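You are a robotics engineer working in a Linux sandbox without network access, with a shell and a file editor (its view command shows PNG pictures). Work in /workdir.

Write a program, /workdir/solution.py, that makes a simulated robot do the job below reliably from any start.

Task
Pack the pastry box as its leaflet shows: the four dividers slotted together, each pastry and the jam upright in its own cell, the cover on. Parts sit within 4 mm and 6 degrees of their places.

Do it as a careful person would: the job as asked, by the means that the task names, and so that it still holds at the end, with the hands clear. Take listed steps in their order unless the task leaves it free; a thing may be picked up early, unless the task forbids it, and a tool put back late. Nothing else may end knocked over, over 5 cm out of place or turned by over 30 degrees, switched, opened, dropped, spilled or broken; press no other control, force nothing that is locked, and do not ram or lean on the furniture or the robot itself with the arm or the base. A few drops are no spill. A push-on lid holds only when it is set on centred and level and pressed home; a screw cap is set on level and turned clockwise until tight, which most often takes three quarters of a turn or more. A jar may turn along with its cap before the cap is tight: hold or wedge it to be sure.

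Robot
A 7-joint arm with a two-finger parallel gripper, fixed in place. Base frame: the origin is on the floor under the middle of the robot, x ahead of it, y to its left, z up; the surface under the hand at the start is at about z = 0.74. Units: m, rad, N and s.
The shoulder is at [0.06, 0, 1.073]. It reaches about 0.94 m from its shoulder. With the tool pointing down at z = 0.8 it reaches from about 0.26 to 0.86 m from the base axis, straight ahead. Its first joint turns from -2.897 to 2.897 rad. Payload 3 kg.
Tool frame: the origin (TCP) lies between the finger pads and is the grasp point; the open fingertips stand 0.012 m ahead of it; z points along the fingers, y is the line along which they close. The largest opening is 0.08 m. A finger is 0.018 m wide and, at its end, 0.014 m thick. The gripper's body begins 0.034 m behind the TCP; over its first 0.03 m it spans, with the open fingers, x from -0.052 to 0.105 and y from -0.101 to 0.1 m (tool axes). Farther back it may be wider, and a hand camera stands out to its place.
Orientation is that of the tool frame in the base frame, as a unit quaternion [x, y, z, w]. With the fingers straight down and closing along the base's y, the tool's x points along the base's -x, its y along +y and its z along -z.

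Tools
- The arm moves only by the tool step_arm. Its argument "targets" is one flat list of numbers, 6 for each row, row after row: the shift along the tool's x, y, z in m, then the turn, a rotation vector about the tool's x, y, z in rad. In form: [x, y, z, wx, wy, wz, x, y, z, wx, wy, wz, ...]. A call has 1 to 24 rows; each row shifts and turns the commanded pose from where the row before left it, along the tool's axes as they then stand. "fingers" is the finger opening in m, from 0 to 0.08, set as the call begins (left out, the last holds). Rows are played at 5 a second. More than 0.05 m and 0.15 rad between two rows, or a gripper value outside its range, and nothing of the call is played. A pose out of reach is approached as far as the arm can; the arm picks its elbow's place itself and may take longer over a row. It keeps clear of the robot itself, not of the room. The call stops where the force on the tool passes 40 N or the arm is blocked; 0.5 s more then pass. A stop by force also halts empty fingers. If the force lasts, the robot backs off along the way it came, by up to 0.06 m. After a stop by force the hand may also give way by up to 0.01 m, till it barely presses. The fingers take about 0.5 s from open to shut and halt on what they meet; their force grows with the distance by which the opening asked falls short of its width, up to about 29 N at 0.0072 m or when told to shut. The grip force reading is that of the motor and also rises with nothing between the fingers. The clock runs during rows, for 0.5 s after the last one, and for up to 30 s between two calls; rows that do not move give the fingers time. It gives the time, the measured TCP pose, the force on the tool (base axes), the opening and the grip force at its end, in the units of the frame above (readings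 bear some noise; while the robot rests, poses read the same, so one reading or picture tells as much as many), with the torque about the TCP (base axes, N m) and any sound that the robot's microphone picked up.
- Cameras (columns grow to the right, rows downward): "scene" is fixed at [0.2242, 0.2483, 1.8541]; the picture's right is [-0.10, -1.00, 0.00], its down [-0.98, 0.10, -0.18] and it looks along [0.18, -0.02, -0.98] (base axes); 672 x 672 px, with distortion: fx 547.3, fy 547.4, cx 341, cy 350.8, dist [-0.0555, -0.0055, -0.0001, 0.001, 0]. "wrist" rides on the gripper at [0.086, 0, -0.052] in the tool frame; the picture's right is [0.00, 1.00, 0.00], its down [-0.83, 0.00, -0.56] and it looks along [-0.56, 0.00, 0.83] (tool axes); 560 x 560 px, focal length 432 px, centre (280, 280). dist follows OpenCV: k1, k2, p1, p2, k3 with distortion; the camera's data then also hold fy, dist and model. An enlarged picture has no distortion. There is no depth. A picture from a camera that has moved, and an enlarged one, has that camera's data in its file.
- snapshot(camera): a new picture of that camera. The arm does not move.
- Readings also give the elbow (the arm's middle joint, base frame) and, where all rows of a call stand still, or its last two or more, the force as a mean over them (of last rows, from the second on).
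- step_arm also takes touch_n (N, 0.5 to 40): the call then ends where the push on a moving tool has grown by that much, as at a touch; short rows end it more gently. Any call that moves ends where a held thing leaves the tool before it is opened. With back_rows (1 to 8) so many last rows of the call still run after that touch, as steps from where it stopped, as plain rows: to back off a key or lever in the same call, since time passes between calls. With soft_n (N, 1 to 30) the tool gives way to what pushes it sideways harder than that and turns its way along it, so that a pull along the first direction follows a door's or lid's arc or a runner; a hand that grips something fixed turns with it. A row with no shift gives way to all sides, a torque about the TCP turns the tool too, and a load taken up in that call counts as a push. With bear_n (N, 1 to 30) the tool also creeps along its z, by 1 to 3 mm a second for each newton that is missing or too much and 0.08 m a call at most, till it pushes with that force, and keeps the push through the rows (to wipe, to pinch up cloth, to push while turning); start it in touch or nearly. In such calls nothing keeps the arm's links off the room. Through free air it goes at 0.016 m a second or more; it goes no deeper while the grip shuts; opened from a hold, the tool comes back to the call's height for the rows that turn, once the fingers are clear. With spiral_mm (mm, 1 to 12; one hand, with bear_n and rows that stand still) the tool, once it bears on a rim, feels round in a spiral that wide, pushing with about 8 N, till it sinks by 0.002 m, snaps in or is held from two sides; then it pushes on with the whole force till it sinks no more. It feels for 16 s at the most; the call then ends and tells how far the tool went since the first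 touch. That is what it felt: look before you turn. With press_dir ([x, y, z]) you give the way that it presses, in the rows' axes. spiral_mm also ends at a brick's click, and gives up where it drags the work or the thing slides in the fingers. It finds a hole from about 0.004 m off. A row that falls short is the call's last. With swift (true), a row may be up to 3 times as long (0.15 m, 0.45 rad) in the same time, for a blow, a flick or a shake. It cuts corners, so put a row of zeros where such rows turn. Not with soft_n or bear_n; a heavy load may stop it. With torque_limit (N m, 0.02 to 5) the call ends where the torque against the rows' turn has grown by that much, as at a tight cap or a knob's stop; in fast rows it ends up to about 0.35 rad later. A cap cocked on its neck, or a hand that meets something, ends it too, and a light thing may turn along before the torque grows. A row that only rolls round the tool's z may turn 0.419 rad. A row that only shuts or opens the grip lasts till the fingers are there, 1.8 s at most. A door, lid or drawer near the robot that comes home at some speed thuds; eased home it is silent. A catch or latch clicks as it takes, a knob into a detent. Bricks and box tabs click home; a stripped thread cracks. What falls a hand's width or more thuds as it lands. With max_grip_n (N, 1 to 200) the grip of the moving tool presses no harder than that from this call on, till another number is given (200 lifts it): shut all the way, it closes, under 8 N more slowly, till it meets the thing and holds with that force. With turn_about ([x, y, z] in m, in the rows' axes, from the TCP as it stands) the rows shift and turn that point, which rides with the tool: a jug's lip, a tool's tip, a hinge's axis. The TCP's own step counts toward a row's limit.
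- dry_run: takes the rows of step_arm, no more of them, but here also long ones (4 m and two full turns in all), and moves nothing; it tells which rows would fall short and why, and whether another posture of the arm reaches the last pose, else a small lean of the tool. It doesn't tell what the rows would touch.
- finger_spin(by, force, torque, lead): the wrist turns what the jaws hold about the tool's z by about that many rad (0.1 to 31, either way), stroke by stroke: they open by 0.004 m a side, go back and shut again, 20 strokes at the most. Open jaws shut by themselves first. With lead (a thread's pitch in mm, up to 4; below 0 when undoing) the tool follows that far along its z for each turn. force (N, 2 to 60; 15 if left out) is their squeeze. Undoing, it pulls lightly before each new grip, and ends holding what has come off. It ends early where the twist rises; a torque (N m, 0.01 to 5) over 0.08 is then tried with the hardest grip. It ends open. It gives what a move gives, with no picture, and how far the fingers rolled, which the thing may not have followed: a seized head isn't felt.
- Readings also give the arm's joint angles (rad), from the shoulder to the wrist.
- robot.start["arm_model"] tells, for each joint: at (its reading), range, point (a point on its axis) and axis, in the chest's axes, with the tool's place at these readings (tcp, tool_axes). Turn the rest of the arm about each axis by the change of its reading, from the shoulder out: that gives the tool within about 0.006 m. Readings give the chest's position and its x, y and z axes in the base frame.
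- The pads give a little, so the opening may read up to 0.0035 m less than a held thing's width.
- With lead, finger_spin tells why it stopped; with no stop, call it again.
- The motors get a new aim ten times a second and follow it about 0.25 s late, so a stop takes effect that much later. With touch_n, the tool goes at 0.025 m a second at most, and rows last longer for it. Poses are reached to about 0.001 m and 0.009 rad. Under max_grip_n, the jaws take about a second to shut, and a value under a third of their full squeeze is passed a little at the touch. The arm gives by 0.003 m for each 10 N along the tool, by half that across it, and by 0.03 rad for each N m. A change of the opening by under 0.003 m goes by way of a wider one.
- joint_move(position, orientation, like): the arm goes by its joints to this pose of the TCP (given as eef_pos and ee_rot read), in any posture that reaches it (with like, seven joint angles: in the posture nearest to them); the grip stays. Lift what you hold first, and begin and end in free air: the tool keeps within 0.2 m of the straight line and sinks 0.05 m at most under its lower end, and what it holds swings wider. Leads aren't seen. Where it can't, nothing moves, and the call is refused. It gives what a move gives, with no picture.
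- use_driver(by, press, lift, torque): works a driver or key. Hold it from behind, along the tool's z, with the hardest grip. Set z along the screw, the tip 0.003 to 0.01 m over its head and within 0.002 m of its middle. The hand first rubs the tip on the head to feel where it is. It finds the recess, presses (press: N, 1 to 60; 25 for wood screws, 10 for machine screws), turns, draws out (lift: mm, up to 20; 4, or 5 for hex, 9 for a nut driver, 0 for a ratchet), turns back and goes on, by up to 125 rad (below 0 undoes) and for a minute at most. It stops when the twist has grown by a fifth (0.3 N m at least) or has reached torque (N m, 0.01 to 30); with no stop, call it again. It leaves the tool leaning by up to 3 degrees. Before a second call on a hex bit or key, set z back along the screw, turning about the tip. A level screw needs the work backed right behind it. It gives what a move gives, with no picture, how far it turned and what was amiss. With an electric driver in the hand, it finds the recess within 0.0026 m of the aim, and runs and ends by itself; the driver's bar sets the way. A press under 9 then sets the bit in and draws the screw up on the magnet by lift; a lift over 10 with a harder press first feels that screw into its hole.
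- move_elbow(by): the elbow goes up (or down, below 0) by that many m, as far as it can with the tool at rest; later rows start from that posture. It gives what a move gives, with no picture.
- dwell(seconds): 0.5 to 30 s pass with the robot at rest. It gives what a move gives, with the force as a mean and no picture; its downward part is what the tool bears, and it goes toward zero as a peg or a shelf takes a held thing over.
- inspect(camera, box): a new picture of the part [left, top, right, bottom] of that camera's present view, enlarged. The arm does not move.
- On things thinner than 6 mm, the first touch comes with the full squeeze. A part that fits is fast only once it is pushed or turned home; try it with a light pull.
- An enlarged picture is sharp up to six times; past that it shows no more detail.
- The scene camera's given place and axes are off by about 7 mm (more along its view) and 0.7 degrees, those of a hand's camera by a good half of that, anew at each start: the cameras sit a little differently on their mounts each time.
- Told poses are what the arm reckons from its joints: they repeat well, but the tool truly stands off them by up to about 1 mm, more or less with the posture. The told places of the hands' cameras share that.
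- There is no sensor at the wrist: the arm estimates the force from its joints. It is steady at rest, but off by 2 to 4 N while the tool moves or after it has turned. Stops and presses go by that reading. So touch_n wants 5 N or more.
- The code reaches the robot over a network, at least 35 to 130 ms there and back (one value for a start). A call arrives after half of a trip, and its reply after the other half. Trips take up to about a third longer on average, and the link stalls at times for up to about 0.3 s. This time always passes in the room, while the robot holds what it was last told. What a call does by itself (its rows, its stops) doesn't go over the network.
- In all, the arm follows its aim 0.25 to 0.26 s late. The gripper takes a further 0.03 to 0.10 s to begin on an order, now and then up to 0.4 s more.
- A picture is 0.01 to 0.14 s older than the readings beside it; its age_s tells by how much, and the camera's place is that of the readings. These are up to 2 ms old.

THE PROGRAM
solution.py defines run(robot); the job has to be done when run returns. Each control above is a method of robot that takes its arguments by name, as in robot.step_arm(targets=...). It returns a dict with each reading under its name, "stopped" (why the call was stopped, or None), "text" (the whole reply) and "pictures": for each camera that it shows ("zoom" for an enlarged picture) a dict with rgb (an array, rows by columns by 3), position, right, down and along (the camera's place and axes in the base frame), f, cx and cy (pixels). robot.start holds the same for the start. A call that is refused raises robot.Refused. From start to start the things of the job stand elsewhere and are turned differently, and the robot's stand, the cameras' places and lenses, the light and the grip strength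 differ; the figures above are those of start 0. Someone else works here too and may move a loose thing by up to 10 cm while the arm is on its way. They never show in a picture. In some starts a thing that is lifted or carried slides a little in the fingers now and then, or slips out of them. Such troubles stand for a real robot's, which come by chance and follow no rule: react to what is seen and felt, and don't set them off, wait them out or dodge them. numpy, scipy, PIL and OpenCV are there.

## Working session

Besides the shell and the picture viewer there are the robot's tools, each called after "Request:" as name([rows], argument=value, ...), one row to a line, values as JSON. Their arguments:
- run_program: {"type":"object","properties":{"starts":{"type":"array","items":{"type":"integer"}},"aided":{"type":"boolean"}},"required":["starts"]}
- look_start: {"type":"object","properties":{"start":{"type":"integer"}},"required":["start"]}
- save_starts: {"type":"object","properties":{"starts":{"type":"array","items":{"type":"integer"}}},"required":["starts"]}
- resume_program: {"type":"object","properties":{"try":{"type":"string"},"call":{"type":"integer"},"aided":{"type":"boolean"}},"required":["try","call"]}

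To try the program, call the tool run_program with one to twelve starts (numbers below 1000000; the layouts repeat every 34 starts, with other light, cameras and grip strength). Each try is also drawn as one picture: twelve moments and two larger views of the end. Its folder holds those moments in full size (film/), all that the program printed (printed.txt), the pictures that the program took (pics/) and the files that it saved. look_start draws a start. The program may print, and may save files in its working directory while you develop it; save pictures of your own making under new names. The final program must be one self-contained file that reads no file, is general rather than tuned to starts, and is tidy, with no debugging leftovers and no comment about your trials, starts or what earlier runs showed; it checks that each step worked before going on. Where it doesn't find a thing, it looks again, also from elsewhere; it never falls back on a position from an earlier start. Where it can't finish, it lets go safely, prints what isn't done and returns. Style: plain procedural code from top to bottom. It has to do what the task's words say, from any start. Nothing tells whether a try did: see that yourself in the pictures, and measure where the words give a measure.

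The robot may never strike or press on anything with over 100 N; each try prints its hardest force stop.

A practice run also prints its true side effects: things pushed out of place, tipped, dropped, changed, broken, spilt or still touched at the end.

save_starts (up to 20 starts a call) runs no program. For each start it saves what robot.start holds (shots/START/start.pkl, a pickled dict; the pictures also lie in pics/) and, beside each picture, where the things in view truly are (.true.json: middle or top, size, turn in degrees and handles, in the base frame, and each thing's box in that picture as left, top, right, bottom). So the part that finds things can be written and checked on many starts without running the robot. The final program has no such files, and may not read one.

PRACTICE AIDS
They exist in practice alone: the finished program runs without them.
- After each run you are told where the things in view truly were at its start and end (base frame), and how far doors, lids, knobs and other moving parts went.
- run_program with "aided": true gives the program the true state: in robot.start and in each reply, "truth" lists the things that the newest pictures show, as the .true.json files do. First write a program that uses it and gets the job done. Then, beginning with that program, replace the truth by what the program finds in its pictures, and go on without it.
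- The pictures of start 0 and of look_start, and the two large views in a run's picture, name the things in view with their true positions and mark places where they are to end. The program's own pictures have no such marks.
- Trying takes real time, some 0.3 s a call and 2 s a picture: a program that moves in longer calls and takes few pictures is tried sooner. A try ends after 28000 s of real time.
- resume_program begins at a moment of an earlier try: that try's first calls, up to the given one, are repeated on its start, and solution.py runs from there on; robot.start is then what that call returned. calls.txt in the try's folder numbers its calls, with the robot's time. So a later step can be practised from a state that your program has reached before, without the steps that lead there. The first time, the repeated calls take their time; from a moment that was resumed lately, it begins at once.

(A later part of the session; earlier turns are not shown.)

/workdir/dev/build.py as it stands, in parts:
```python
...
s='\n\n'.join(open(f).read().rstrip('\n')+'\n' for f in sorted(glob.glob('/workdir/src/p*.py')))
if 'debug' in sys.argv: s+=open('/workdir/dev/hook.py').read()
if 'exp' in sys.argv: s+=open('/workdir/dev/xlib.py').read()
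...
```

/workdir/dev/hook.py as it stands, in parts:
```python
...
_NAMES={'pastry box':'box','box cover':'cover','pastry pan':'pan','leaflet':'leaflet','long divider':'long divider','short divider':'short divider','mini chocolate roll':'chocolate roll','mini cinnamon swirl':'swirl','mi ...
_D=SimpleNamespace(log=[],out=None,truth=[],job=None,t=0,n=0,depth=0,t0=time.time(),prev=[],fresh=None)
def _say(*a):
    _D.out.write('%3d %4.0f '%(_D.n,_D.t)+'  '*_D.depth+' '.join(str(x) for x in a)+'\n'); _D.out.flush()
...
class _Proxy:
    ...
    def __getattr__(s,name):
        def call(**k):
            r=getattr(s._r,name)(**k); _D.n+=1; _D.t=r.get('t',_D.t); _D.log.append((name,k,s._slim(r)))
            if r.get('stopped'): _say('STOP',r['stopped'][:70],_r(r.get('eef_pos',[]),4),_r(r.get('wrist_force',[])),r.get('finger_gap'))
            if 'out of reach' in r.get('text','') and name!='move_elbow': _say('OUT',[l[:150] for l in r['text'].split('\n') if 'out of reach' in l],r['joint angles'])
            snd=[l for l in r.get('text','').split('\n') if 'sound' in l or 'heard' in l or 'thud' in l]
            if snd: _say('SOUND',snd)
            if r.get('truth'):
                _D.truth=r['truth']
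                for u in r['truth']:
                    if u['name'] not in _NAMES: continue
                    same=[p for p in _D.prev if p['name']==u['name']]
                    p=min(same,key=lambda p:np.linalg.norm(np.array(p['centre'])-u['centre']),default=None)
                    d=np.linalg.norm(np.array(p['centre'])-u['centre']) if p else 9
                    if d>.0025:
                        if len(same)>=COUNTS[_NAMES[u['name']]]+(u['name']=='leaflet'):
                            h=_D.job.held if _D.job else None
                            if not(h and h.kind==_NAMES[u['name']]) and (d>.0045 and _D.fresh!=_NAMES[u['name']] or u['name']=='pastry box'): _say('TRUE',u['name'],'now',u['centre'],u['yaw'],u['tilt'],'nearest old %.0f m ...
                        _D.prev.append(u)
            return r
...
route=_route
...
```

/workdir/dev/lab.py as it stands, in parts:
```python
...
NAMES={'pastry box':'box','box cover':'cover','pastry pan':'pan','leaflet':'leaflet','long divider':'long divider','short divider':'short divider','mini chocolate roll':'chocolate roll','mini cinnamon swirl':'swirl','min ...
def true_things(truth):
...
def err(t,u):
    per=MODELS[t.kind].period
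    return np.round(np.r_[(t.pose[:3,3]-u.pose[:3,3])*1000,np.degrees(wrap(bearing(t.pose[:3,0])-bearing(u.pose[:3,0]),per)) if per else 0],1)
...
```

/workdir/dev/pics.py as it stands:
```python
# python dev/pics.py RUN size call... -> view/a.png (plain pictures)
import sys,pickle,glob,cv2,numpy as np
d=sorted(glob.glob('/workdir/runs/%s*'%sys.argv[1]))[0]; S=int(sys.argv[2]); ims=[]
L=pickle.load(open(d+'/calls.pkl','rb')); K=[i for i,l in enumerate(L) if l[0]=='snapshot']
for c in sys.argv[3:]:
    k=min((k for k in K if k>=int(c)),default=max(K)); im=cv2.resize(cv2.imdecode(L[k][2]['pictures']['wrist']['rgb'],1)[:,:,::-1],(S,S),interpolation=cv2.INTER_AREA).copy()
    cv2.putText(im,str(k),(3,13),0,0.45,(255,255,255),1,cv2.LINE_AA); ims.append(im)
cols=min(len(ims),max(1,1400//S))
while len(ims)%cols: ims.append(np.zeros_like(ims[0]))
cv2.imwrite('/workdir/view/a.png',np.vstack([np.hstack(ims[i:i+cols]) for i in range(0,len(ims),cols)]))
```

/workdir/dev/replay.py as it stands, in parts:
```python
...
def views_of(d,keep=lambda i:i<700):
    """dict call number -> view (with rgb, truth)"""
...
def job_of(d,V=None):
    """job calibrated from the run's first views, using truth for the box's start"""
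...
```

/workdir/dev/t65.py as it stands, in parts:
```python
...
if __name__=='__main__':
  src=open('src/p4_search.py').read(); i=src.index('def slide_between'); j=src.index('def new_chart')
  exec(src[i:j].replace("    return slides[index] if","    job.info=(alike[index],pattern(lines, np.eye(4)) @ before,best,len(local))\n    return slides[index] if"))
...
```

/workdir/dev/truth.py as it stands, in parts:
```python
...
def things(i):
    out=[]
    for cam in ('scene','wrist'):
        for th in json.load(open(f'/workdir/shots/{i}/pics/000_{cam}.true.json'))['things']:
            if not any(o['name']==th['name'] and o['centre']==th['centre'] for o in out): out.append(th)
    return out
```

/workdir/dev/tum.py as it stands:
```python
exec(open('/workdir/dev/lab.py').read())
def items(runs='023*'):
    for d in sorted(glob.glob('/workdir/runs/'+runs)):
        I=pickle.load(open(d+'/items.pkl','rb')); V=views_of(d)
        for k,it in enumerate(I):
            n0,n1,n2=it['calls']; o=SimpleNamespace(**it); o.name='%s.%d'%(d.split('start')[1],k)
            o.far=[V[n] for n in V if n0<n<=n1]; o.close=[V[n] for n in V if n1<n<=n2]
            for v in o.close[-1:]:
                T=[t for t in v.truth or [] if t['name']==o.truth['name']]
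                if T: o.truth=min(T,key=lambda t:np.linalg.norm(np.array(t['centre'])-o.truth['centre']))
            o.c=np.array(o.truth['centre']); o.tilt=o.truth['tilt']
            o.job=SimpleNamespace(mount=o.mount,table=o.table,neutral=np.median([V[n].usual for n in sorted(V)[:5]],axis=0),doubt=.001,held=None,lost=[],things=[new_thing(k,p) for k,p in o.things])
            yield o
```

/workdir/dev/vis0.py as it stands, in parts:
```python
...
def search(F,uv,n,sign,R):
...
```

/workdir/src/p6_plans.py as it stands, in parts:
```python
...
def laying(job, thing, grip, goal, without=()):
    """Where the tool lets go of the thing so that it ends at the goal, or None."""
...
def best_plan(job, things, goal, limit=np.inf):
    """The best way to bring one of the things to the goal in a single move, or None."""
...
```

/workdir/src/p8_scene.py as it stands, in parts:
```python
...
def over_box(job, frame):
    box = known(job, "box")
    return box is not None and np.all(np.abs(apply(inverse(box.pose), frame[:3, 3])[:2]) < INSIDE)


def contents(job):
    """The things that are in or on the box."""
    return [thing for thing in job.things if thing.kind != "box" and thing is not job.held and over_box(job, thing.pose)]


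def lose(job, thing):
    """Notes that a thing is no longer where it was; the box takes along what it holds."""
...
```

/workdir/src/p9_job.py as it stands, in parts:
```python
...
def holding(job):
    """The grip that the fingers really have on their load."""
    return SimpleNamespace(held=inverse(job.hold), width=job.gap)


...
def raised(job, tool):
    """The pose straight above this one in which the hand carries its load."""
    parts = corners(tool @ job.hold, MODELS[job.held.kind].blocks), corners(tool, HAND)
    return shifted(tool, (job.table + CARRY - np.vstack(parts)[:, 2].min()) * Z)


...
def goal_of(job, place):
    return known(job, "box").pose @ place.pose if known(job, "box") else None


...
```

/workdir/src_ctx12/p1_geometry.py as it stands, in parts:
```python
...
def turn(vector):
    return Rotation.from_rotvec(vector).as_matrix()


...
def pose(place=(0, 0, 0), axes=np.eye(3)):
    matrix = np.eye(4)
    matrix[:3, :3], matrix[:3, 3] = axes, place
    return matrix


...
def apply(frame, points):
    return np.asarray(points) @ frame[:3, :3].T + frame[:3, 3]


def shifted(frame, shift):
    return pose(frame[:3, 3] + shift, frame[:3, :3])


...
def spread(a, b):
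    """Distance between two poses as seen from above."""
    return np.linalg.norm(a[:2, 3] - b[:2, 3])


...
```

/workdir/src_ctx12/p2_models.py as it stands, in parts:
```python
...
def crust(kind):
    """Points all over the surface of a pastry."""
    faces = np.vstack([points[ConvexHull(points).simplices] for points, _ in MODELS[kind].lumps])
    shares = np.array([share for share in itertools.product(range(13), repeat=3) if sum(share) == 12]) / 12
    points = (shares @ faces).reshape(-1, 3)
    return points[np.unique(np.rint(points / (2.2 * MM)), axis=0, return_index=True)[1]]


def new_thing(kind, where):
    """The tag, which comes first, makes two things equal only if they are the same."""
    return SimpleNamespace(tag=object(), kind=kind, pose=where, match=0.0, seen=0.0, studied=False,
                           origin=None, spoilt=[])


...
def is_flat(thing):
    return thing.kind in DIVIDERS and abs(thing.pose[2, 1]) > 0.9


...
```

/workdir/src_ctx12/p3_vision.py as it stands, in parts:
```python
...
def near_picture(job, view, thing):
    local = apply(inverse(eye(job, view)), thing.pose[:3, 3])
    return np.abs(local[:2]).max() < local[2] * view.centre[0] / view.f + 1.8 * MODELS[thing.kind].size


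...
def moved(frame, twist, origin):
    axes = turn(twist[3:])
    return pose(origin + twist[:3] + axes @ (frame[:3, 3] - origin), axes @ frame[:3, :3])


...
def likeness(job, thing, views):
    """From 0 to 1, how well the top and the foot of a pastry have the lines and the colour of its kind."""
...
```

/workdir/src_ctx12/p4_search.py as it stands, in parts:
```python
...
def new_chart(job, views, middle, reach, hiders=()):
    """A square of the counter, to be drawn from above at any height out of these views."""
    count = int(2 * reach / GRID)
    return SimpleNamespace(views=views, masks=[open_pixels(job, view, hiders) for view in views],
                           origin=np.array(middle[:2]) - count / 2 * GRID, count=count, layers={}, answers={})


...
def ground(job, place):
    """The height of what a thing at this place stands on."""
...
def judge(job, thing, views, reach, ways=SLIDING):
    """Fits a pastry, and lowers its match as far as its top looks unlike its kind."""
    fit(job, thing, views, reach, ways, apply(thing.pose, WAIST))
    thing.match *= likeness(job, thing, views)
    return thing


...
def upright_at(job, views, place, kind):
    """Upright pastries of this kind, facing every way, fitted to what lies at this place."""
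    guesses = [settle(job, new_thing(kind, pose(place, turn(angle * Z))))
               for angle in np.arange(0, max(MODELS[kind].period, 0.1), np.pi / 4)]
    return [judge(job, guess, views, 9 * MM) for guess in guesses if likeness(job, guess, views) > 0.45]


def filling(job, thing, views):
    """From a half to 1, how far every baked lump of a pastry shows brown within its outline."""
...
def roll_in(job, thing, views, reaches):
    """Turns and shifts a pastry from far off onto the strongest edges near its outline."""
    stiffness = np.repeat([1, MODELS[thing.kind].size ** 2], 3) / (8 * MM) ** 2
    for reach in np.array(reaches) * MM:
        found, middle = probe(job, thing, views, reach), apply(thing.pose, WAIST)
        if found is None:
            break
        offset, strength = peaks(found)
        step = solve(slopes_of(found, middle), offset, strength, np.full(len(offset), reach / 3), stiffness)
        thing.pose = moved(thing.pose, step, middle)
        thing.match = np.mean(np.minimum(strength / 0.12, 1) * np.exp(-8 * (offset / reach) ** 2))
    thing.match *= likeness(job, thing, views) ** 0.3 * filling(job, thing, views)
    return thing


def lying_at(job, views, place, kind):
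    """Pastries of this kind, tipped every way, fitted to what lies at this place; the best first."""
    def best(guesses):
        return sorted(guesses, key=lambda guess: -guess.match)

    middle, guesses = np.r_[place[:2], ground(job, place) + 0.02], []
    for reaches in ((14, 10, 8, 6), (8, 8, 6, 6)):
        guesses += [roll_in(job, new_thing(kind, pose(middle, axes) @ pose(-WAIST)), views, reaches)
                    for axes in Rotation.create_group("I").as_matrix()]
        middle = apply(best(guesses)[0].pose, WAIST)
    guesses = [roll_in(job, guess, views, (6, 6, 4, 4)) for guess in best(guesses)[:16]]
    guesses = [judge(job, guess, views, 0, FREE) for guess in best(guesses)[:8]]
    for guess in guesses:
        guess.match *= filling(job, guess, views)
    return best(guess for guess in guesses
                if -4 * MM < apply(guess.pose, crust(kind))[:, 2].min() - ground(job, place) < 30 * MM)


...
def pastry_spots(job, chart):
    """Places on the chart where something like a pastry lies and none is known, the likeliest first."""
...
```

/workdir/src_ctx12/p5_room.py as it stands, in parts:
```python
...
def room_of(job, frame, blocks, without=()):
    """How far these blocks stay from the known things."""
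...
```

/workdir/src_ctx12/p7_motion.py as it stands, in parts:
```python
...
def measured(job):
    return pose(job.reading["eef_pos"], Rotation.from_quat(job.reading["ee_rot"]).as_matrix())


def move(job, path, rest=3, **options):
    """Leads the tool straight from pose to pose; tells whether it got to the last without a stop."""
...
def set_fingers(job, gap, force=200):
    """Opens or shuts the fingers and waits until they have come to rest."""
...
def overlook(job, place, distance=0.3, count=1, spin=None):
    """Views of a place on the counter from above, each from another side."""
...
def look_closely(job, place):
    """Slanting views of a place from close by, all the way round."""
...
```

```bash
cd /workdir && cat > dev/t67.py <<'E'
exec(open('/workdir/dev/lab.py').read())
def scene_at(d,a,b):
    """job with the true things as of calls a..b, and the views of those calls"""
    V=views_of(d,lambda i:i<40 or a<=i<=b); job,_,T=job_of(d,V); job.table=job.box.pose[2,3]
    W=[V[k] for k in sorted(V) if k>=a]; U=[]
    for v in W[::-1]+[V[k] for k in sorted(V) if k<40]:
        for t in v.truth or []:
            if t['name'] not in NAMES or (v.n<40 and NAMES[t['name']] not in LARGE): continue
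            same=[u for u in U if u['name']==t['name']]
            if len(same)<COUNTS[NAMES[t['name']]] and not any(np.linalg.norm(np.array(t['centre'])-u['centre'])<.02 for u in same): U.append(t)
    job.things=true_things(U); job.truth=U
    for t in job.things: t.pose=shifted(t.pose,(job.table-.74)*Z)
    return job,{v.n:v for v in W}
if __name__=='__main__':
  for d,a,b,kind,c in (('025_start35',390,440,'brioche',(.493,.362)),('025_start10',583,640,'chocolate roll',(.362,.519))):
    job,V=scene_at(d,a,b); t=min((t for t in job.things if t.kind==kind),key=lambda t:np.hypot(*(t.pose[:2,3]-c))); job.things.remove(t)
    K=sorted(V); print(d,[(k,'%.2f'%(eye(job,V[k])[2,3]-.74),int(near_picture(job,V[k],t))) for k in K])
    chart=new_chart(job,[V[k] for k in K[:2]],c,.25); S=pastry_spots(job,chart)
    print([(round(s.score,2),round(spread(s.pose,t.pose)*1000)) for s in S[:8]])
    for ks in (K[:2],K[2:6]):
        vs=[V[k] for k in ks]
        print([(round(g.match,2),round(g.seen,2),err(g,t)) for g in upright_at(job,vs,t.pose[:3,3]+(.004,.003,0),kind)], 'true',judge(job,new_thing(kind,t.pose),vs,2*MM).match,likeness(job,t,vs),filling(job,t,vs))
E
timeout 300 python dev/t67.py
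```

```text
025_start35 [(392, '0.35', 1), (395, '0.35', 1), (397, '0.15', 1), (399, '0.15', 1), (401, '0.15', 1), (405, '0.15', 1), (407, '0.15', 1), (409, '0.15', 1), (411, '0.15', 1), (415, '0.15', 1), (419, '0.15', 1), (421, '0.15', 1), (423, '0.15', 1), (425, '0.15', 1), (427, '0.35', 1), (430, '0.35', 1), (432, '0.15', 1), (434, '0.15', 1), (438, '0.15', 1)]
[(np.float64(1.0), 6), (np.float64(0.73), 45), (np.float64(0.72), 78), (np.float64(0.69), 8), (np.float64(0.68), 132), (np.float64(0.57), 66), (np.float64(0.54), 221), (np.float64(0.54), 41)]
[(np.float64(0.91), np.float64(1.0), array([-0.3, -0. ,  0. ,  0. ]))] true 0.9172057424019533 1.0 1.0
[(np.float64(0.73), np.float64(1.0), array([-0.5,  0.4,  0. ,  0. ]))] true 0.7541809830189071 1.0 0.9966202
025_start10 [(585, '0.35', 1), (588, '0.35', 1), (590, '0.15', 1), (592, '0.15', 1), (594, '0.15', 1), (598, '0.15', 1), (602, '0.15', 1), (604, '0.15', 1), (606, '0.15', 0), (608, '0.15', 0), (610, '0.15', 0), (612, '0.15', 1), (616, '0.15', 1), (622, '0.15', 0), (624, '0.35', 1), (627, '0.35', 1), (629, '0.15', 1), (631, '0.15', 1), (633, '0.15', 1), (637, '0.15', 1)]
[(np.float64(0.98), 186), (np.float64(0.95), 0), (np.float64(0.79), 214), (np.float64(0.78), 237), (np.float64(0.74), 277), (np.float64(0.7), 76), (np.float64(0.68), 70), (np.float64(0.67), 48)]
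[(np.float64(0.4), np.float64(1.0), array([ -2.6,  -1.2,   0. , -60.8])), (np.float64(0.85), np.float64(1.0), array([-0. , -1. ,  0. , -0.3])), (np.float64(0.85), np.float64(1.0), array([-0. , -1. ,  0. , -0.1])), (np.float64(0.39), np.float64(1.0), array([ 5.6, -1.5,  0. , 72. ]))] true 0.8529829341133899 1.0 0.99578726
[(np.float64(0.38), np.float64(1.0), array([  5.4,  -6.4,   0. , -64.1])), (np.float64(0.81), np.float64(1.0), array([-0.2, -0.9,  0. , -0.8])), (np.float64(0.81), np.float64(1.0), array([-0.2, -0.9,  0. , -0.6])), (np.float64(0.36), np.float64(1.0), array([ 7.9, -0. ,  0. , 87. ]))] true 0.8115990248178193 1.0 0.9864812
```

```bash
cd /workdir && cat > dev/t68.py <<'E'
__name__='x'; exec(open('/workdir/dev/t67.py').read())
for d,a,b,kind,c in (('025_start35',390,440,'brioche',(.493,.362)),('025_start10',583,640,'chocolate roll',(.362,.519))):
    job,V=scene_at(d,a,b); t=min((t for t in job.things if t.kind==kind),key=lambda t:np.hypot(*(t.pose[:2,3]-c))); job.things.remove(t)
    K=sorted(V); vs=[V[k] for k in K[2:6]]; t0=time.time()
    G=lying_at(job,vs,t.pose[:3,3]+(.004,.003,0),kind)
    print(['m%.2f s%.2f tilt%.0f %s'%(g.match,g.seen,np.degrees(np.arccos(g.pose[2,2])),(apply(g.pose,WAIST)-apply(t.pose,WAIST)).round(3)) for g in G],time.time()-t0)
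    for g in upright_at(job,vs,t.pose[:3,3]+(.004,.003,0),kind): print(g.match,room_of(job,g.pose,MODELS[kind].blocks),judge(job,g,vs,0,FREE).match,np.degrees(np.arccos(g.pose[2,2])))
E
timeout 300 python dev/t68.py; cat /tmp/t7a.txt | cut -c1-200
```

```text
[] 8.42043399810791
0.7316947579334461 0.0009999999999999523 0.7465606611004945 3.6255995864099906
['m0.80 s1.00 tilt1 [-0.    -0.001 -0.   ]', 'm0.80 s1.00 tilt1 [-0.    -0.001 -0.   ]', 'm0.79 s1.00 tilt6 [-0.    -0.001 -0.   ]', 'm0.79 s1.00 tilt7 [ 0.    -0.001 -0.   ]', 'm0.79 s1.00 tilt0 [-0.    -0.001 -0.   ]', 'm0.79 s1.00 tilt0 [-0.    -0.001 -0.   ]', 'm0.79 s1.00 tilt1 [-0.    -0.001 -0.   ]', 'm0.79 s1.00 tilt7 [ 0.    -0.001 -0.   ]'] 8.315712451934814
0.378168790112926 0.0009999999999999627 0.3720125210584213 1.6044992539395329
0.8091198155944539 0.0009999999999999593 0.8146594573529358 0.3330956469406231
0.8107119921595538 0.0009999999999999593 0.8135835187460436 0.3981695112948263
0.3568693275169599 0.0009999999999999627 0.3974470193235739 5.679995372350007
0 10s 
1 7s 
2 12s 
3 18s PARK choco r0.61 c2.0 u0 tip10 ac110 lean0 gap62 | PARK crois r0.81 c1.3 u0 tip14 ac90 lean13 gap53
```

```bash
cd /workdir && cat dev/t51.py; python - <<'E'
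import glob,re,numpy as np
n=0;runs=0
for f in sorted(glob.glob('/workdir/runs/0[12][0-9]*/debug.txt')):
    L=open(f).read().split('\n')
    if not any('fill' in l for l in L): continue
    runs+=1; box=None; held=None; out=[]
    for i,l in enumerate(L):
        m=re.search(r'calibrate.*box@\[(\S+) (\S+)',l)
        if m: box=np.array([float(m.group(1)),float(m.group(2))])
        m=re.search(r'(?:grasp|pick_up) (\w+) ?@.*tip(-?\d+) across(\d+)',l)
        if m: held=m.groups(); n+=1
        m=re.search(r' lose (\w+) ?@\[(\S+) (\S+) (\S+)\](.*)',l)
        if m and float(m.group(4))>772 and not any('SABOT' in x for x in L[max(0,i-4):i+1]) and held and held[0]==m.group(1):
            p=np.array([float(m.group(2)),float(m.group(3))]); t=re.search(r'tilt(\d+)',m.group(5))
            out.append('%s%s/%s d%.0f%s'%(held[0][:3],held[1],held[2],np.linalg.norm(p-box),' t'+t.group(1) if t else ''))
    if out: print(f.split('/')[3][:12],'; '.join(out[:4]))
print(runs,n)
E
```

```text
exec(open('/workdir/dev/tum.py').read())
H={'chocolate roll':15.5,'swirl':15,'croissant':16,'brioche':19.5,'jam':21}
rng=np.random.default_rng(1); R={}
for o in items(sys.argv[1]):
    if len(sys.argv)>2 and o.kind[:4] not in sys.argv[2:] and o.name not in sys.argv[2:]: continue
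    job=o.job; chart=new_chart(job,o.far,o.c,.25,[t for t in job.things if t.kind in('leaflet','cover')])
    S=[s for s in pastry_spots(job,chart) if np.linalg.norm(s.pose[:2,3]-o.c[:2])<.025]
    G=lying_at(o.job,o.close,S[0].pose[:3,3],o.kind)
    def s(g): return 'm%.2f f%.2f t%3.0f e%.0f'%(g.match,filling(job,g,o.close),np.degrees(np.arccos(np.clip(g.pose[2,2],-1,1))),np.linalg.norm(apply(g.pose,H[o.kind]*MM*Z)-o.c)/MM)
    if not G: print(o.name,o.kind[:5],o.tilt,'none BAD'); continue
    other=[g for g in G if g.pose[:3,2]@G[0].pose[:3,2]<.9]
    bad=abs(np.degrees(np.arccos(np.clip(G[0].pose[2,2],-1,1)))-o.tilt)>10
    extra=''
    if 0:
        job.things.append(G[0]); box=known(job,'box'); l=apply(inverse(box.pose),o.c); F=[]
        P=[p for p in [box.pose@pose(np.r_[l[:2]+d,0]) for d in ((.06,0),(-.06,0),(0,.05),(0,-.05),(.04,.04),(-.04,-.04))] if all(spread(p,t.pose)>.035 for t in job.things if t.kind in PASTRIES)][:2]
        for k in PASTRIES: F.append(max([0]+[g.match for p in P for g in lying_at(job,o.close,p[:3,3],k) if g.seen>.45 and room_of(job,g.pose,MODELS[k].blocks)>-.009]))
        extra='false '+' '.join('%.2f'%f for f in F)
    print('%-5s %s %3d'%(o.name,o.kind[:5],o.tilt),'|',s(G[0]),'x%d'%(len(G)-len(other)),'|',s(other[0]) if other else '',extra,'BAD' if bad else '',flush=True); R[o.name]=[g.pose for g in G]
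if len(sys.argv)==2: pickle.dump(R,open('/tmp/R%s.pkl'%('2' in sys.argv[1][5:]),'wb'))
012_start2 cho20/0 d83 t36
015_start1 bri27/0 d238
015_start5 cho20/0 d180; cho20/0 d105 t6; cro16/90 d152
015_start6 cho17/90 d369
020_start0 cho17/90 d367 t153
020_start10 cho17/90 d51 t116; cho17/90 d45 t139
020_start23 cho20/0 d26 t39; cho20/0 d161 t3
020_start3 cho17/90 d103 t163
020_start7 cro5/30 d347
021_start23 cho11/90 d495; cho11/90 d342
021_start3 cro14/90 d332
022_start10 jam22/150 d88; cho13/0 d177
022_start16 cro14/90 d195; cro14/90 d153; cro1/115 d228
023_start18 cro14/90 d122 t130
023_start22 cho13/0 d169
024_start16 swi18/30 d354; cro14/90 d231
024_start30 cho11/90 d178; cro14/90 d328 t88
025_start10 cro14/90 d119 t113; swi8/9 d192 t90
025_start32 sho-5/90 d194 t177
025_start35 swi18/45 d450
025_start40 swi18/0 d205; bri27/0 d452; jam4/121 d18
025_start54 cro8/160 d180 t127; cro14/90 d181
64 1027
```

```bash
cd /workdir && python - <<'E'
import sys; sys.path.insert(0,'dev'); from ed import *
sub('src/p4_search.py','''        thing.pose = moved(thing.pose, step, middle)
        thing.match = np.mean''','''        thing.pose = moved(thing.pose, step, middle)
        sunk = ground(job, middle) - apply(thing.pose, crust(thing.kind)[::4])[:, 2].min()
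        thing.pose = shifted(thing.pose, max(0, sunk - MM) * Z)
        thing.match = np.mean''')
E
timeout 200 python dev/t68.py | cut -c1-400; ls runs/023*/items.pkl; cat /tmp/t7a.txt | cut -c1-200 | tail -n +5
```

```text
['m0.59 s1.00 tilt110 [-0.005  0.001  0.002]', 'm0.57 s1.00 tilt111 [-0.005  0.001  0.002]', 'm0.56 s1.00 tilt31 [-0.001 -0.001  0.006]', 'm0.56 s1.00 tilt31 [-0.001 -0.001  0.006]', 'm0.54 s1.00 tilt111 [-0.005  0.001  0.002]', 'm0.54 s1.00 tilt113 [-0.004  0.001  0.002]', 'm0.48 s1.00 tilt111 [-0.005  0.001  0.002]', 'm0.44 s1.00 tilt111 [-0.005  0.001  0.002]'] 7.104743957519531
0.7316947579334461 0.0009999999999999523 0.7465606611004945 3.6255995864099906
['m0.80 s1.00 tilt1 [-0.    -0.001 -0.   ]', 'm0.79 s1.00 tilt3 [-0.    -0.001 -0.   ]', 'm0.79 s1.00 tilt3 [-0.    -0.001 -0.   ]', 'm0.79 s1.00 tilt1 [-0.    -0.001 -0.   ]', 'm0.79 s1.00 tilt7 [-0.    -0.001 -0.   ]', 'm0.79 s1.00 tilt7 [-0.    -0.001 -0.   ]', 'm0.78 s1.00 tilt3 [-0.    -0.001 -0.   ]', 'm0.42 s1.00 tilt40 [ 0.003 -0.001  0.006]'] 6.814446449279785
0.378168790112926 0.0009999999999999627 0.3720125210584213 1.6044992539395329
0.8091198155944539 0.0009999999999999593 0.8146594573529358 0.3330956469406231
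0.8107119921595538 0.0009999999999999593 0.8135835187460436 0.3981695112948263
0.3568693275169599 0.0009999999999999627 0.3974470193235739 5.679995372350007
runs/023_start0/items.pkl
runs/023_start16/items.pkl
runs/023_start18/items.pkl
runs/023_start21/items.pkl
runs/023_start22/items.pkl
runs/023_start27/items.pkl
4 16s PARK crois r0.59 c3.1 u0 tip5 ac30 lean0 gap66
5 10s 
6 10s 
7 19s PARK crois r0.75 c3.0 u0 tip5 ac30 lean0 gap66 | PARK choco r0.41 c2.2 u0 tip15 ac25 lean0 gap67 | PARK crois r0.50 c2.4 u0 tip7 ac45 lean0 gap60
```

```bash
cd /workdir && pkill -f t7.py; sed -i 's/^if len(sys.argv)==2: pickle.*$//; s/print(.%-5s %s %3d.%(o.name,o.kind\[:5\],o.tilt),.|.,s(G\[0\])/print("%-5s %s %3d %s"%(o.name,o.kind[:5],o.tilt,"box" if ground(job,o.c)>job.table+.0025 else ""),"|",s(G[0])/' dev/t51.py; sed -i 's/V=views_of(d)$/V=views_of(d,lambda i:i<40 or any(it["calls"][0]<i<=it["calls"][2] for it in I))/' dev/tum.py; export OMP_NUM_THREADS=1 OPENBLAS_NUM_THREADS=1; (timeout 560 python dev/t51.py '023_start[01]*' > /tmp/a.txt 2>&1 &) ; timeout 560 python dev/t51.py '023_start2*' > /tmp/b.txt 2>&1; sleep 5; cat /tmp/a.txt /tmp/b.txt | wc -l; cat /tmp/a.txt /tmp/b.txt | grep "box\|BAD\|Error"
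```

```text
59
0.0   choco  83 box | m0.79 f1.00 t 83 e1 x8 |   
0.3   brioc 125 box | m0.59 f0.95 t122 e2 x8 |   
0.6   crois 130 box | m0.61 f0.91 t126 e1 x3 | m0.57 f0.91 t103 e1  
16.0  brioc 123 box | m0.62 f0.92 t122 e0 x8 |   
16.3  swirl  90 box | m0.71 f0.99 t 92 e1 x8 |   
16.4  choco 170 box | m0.82 f1.00 t173 e1 x8 |   
18.0  choco  95 box | m0.74 f1.00 t 93 e1 x8 |   
18.3  swirl 122 box | m0.73 f1.00 t120 e0 x8 |   
21.3  brioc   0 box | m0.74 f1.00 t  4 e1 x4 | m0.55 f0.98 t 29 e6  
22.2  crois 135 box | m0.69 f0.94 t144 e1 x6 | m0.54 f0.90 t150 e4  
22.4  jam  91 box | m0.74 f1.00 t 90 e1 x5 | m0.30 f1.00 t 77 e13  
27.0  brioc   0 box | m0.81 f0.99 t  1 e1 x8 |   
```

```bash
cd /workdir && cat > dev/t69.py <<'E'
exec(open('/workdir/dev/tum.py').read())
B={l.split()[0]:float(l.split('| m')[1][:4]) for l in open('/tmp/a.txt').readlines()+open('/tmp/b.txt').readlines()}
for o in items(sys.argv[1]):
    job=o.job; G=[judge(job,g,o.close,0,FREE) for g in upright_at(job,o.close,o.c+(.003,-.002,0),o.kind)]
    m=max([0]+[g.match*filling(job,g,o.close) for g in G])
    if m>B[o.name]-.15: print(o.name,o.kind[:5],o.tilt,'upright %.2f lying %.2f'%(m,B[o.name]))
E
export OMP_NUM_THREADS=1 OPENBLAS_NUM_THREADS=1; (timeout 400 python dev/t69.py '023_start[01]*' > /tmp/c.txt 2>&1 &) ; timeout 400 python dev/t69.py '023_start2*'; sleep 8; cat /tmp/c.txt; N=26 W=125 timeout 60 python dev/sum.py 025_start32 | grep -v "WAYOUT\|OUT"
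```

```text
21.0 brioc 0 upright 0.79 lying 0.79
21.3 brioc 0 upright 0.70 lying 0.74
22.3 brioc 0 upright 0.80 lying 0.80
22.8 brioc 0 upright 0.81 lying 0.81
27.0 brioc 0 upright 0.82 lying 0.81
27.5 brioc 0 upright 0.75 lying 0.78
0.3 brioc 125 upright 0.51 lying 0.59
0.9 brioc 0 upright 0.83 lying 0.82
0.11 swirl 0 upright 0.88 lying 0.88
16.0 brioc 123 upright 0.54 lying 0.62
16.9 brioc 0 upright 0.80 lying 0.81
18.6 crois 98 upright 0.48 lying 0.55
== 025_start32 fills 25 06 END real 543s Stopped: the short divider did not get into its place Not in
   19 found box@[540 276 740] m0.92 s1.00 err[3 -5 0] -0deg
   19 found cover@[347 407 740] m0.88 s0.96 err[5 -2 0] -1deg
   104 STOP stopped in row 8: the held thing left the tool; the commanded pose is [0.5146 0.4742 0.8323] [1.7 -0.3 -1.2] 0.0
   104 lose short@[515 474 825] m0.84 s0.90 err[39 -105 69] 5deg tilt177
   139 found short@[801 211 741] m0.84 s0.51 err[325 -368 -15] -2deg tilt177 TUMBLED90
   152 = grasp False gap 14.3 (6s)
   163 = grasp False gap 14.6 (6s)
   205 = grasp False gap 13.9 (6s)
   216 = grasp False gap 14.6 (6s)
   227 = grasp False gap 13.9 (6s)
   238 = grasp False gap 14.6 (6s)
   267 grasp short@[801 211 741] m0.47 s0.74 err[276 -43 -12] -21deg u-14 tip-5 across96 lean0 spin-1.1 r0.76 cost1.0 gap31 TUMBLED9
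   269 lose short@[801 211 741] m0.25 s0.74 err[276 -43 -12] -21deg
   269 = grasp False gap 80.0
   299 found short@[603 41 741] m0.72 s0.53 err[78 -213 -12] -21deg TUMBLED90
   303 lose short@[603 41 741] m0.18 s0.74 err[78 -213 -12] -21deg
   335 found short@[522 246 744] m0.75 s0.86 err[-3 -8 -9] 0deg TUMBLED90
   335 = side_step False
   335 TRUTH ? 'types.SimpleNamespace' object has no attribute 'last'
```

```bash
cd /workdir && sed -n '/^ 9[0-9] /,/^152/p' runs/025_start32/debug.txt | cut -c1-140 | head -22; timeout 100 python dev/pics.py 025_start32 350 96 106 109 112 143 145 303 340
```

```text
 92  201     refit check_laid True box@[538 282 740] m0.97 s0.75 err[-0 -0 -0] 0deg moved 0.5 0.0
 92  201     dividers 0.68/0.96 0.80/0.88
 92  201   = check_laid long @[562 271 753] m0.80 s0.88 err[0 -0 -0] 0deg misfit 0.19 off [-0.1 -0.3 -0.0] 0.0 
 92  201 fill 2 short divider ---------- real 225s
 95  207   grasp short@[464 604 752] m0.89 s0.86 err[1 -1 -0] -0deg u0 tip-5 across90 lean0 spin1.4 r0.73 cost0.0 gap14 
 97  210     refit approach True short@[464 604 752] m0.83 s0.90 err[1 -1 -0] -0deg moved 0.6 0.0
 97  210     refit approach True short@[464 604 752] m0.84 s0.90 err[1 -1 -0] -0deg moved 0.4 0.0
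 97  210     refit approach True cover@[342 409 740] m0.72 s0.37 err[0 -0 -0] -0deg moved 0.0 0.0
102  219   = grasp True gap 2.2 (6s)
104  223   STOP stopped in row 8: the held thing left the tool; the commanded pose is  [0.5146 0.4742 0.8323] [1.7 -0.3 -1.2] 0.0
104  223   lose short@[515 474 825] m0.84 s0.90 err[39 -105 69] 5deg tilt177
104  223 find_missing short divider lost ['short divider']
115  248   found rack@[432 573 740] m0.95 s1.00  
139  296   found short@[801 211 741] m0.84 s0.51 err[325 -368 -15] -2deg tilt177 TUMBLED90
139  296 = find_missing [] (42s)
139  296 fill 2 short divider ---------- real 279s
143  309   grasp short@[443 583 752] m0.88 s0.86 err[1 0 -0] -0deg u0 tip-1 across90 lean0 spin1.4 r0.70 cost0.6 gap14 
147  314     refit approach True short@[443 583 752] m0.81 s0.90 err[1 -0 -0] -0deg moved 0.5 0.0
147  314     refit approach True short@[443 583 752] m0.85 s0.90 err[1 -0 -0] -0deg moved 0.1 0.0
147  314     refit approach True cover@[342 409 740] m0.76 s0.46 err[0 -0 -0] -0deg moved 0.0 0.0
150  320     STOP stopped in row 2: the force on the tool changed by as much as was aske [0.4425 0.5838 0.7768] [-2.4 1.6 1.5] 0.0143
151  321     STOP stopped in row 1: the force on the tool changed by as much as was aske [0.4432 0.5834 0.7768] [1.0 0.1 1.4] 0.0143
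```

View /workdir/view/a.png

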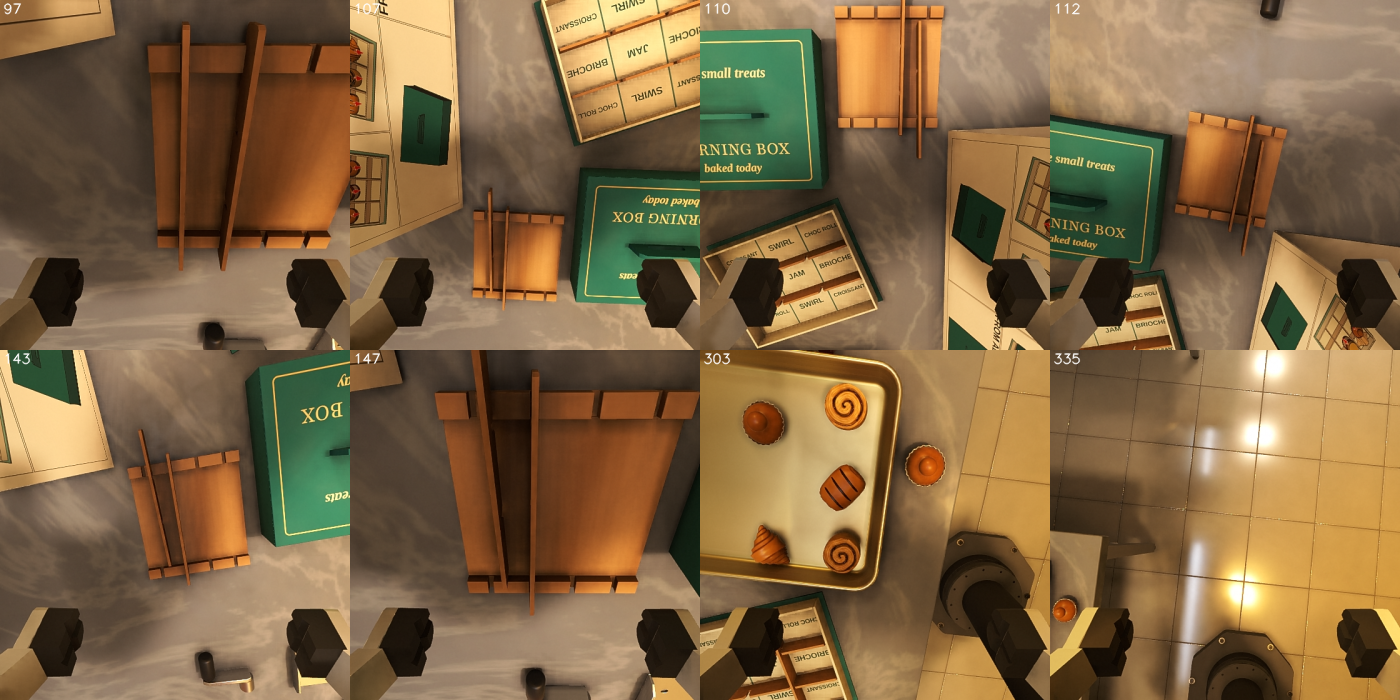

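```bash
cd /workdir && python - <<'E'
import sys; sys.path.insert(0,'dev'); from ed import *
sub('src/p4_search.py','''for guess in best(guesses)[:16]]
    guesses = [judge(job, guess, views, 0, FREE) for guess in best(guesses)[:8]]''','''for guess in best(guesses)[:16]]
    guesses = [judge(job, guess, views, 0, FREE) for guess in best(guesses)[:8] + upright_at(job, views, place, kind)]''')
sub('dev/hook.py',"""            r=getattr(s._r,name)(**k); _D.n+=1;""","""            if _D.n>_D.cap: raise KeyError('call cap')
            r=getattr(s._r,name)(**k); _D.n+=1;""","prev=[],fresh=None)","prev=[],fresh=None,cap=1100)")
E
grep -h "found.*TUMBLED90" runs/0{19,20,21,22,24}*/debug.txt | grep "long\|short" | cut -c1-110 | head; cat > dev/x7.py <<'E'
import re
_N=int(re.search(r'start(\d+)',os.getcwd()).group(1))
_S=SimpleNamespace(rng=np.random.default_rng(_N+1000),k=0,items=[]); _D.cap=420
def _drop(job,aim,u):
    thing=job.held; rng=_S.rng; lay=laying(job,thing,holding(job),aim())
    path=route(job,raised(job,lay.tool)); i=int(np.clip(u*len(path),0,len(path)-1))
    move(job,path[:i],0) if i else None
    job.held=None; move(job,path[i:i+2],fingers=.02); set_fingers(job,.08); thing.pose=measured(job)@job.hold; lose(job,thing)
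    _say('SABOTAGE drop',thing.kind,'u%.2f'%u); return thing
def hover_over(job,aim,f=hover_over):
    thing=job.held; _S.k+=1
    if _S.k<=(0,0,2,1)[_N%4] or is_flat(thing): return f(job,aim)
    old=[u for u in _D.truth if 'divider' in u['name']]
    thing=_drop(job,aim,_S.rng.choice([0,_S.rng.random(),_S.rng.random(),.8+.2*_S.rng.random()])); n0=_D.n
    overlook(job,thing.pose[:3,3],.34,2); n1=_D.n
    T=[u for u in _D.truth if _NAMES.get(u['name'])==thing.kind and all(np.linalg.norm(t.pose[:3,3]-u['centre'])>.004 for t in job.things if t.kind in DIVIDERS)]
    if not T: raise RuntimeError('not in view')
    u=min(T,key=lambda u:np.linalg.norm(thing.pose[:3,3]-u['centre'])); c=np.array(u['centre'])
    look_closely(job,c+_S.rng.normal(0,.006,3)); _say('ITEM',u)
    _S.items.append(dict(kind=thing.kind,calls=(n0,n1,_D.n),truth=u,mount=job.mount,table=job.table,things=[(t.kind,t.pose) for t in job.things],last=thing.pose)); pickle.dump(_S.items,open('items.pkl','wb'))
    job.lost=[]; t=new_thing(thing.kind,pose(c,turn(np.radians(u['yaw'])*Z)@turn(np.radians(u['tilt'])*X))); t.dead=True; job.things.append(t)
    if over_box(job,t.pose) or _S.k>=4: raise RuntimeError('done')
    return None
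def next_move(job,place):
    own=[t for t in job.things if t.kind in DIVIDERS and not hasattr(t,'dead') and t not in contents(job)]
    own=[t for t in own if t.kind==place.kind] or own
    p=best_plan(job,own,goal_of(job,place))
    if p is None: raise RuntimeError('no plan')
    return p
E
python dev/build.py debug dev/x7.py
```

```text
 40   97   found long @[271 621 741] m0.87 s0.98 err[0 -2 -1] -1deg tilt93 TUMBLED90
 40  108   found long @[271 621 740] m0.88 s0.98 err[-0 -2 -2] -1deg tilt93 TUMBLED90
2274 linesgrep: runs/019*/debug.txt: No such file or directory
```

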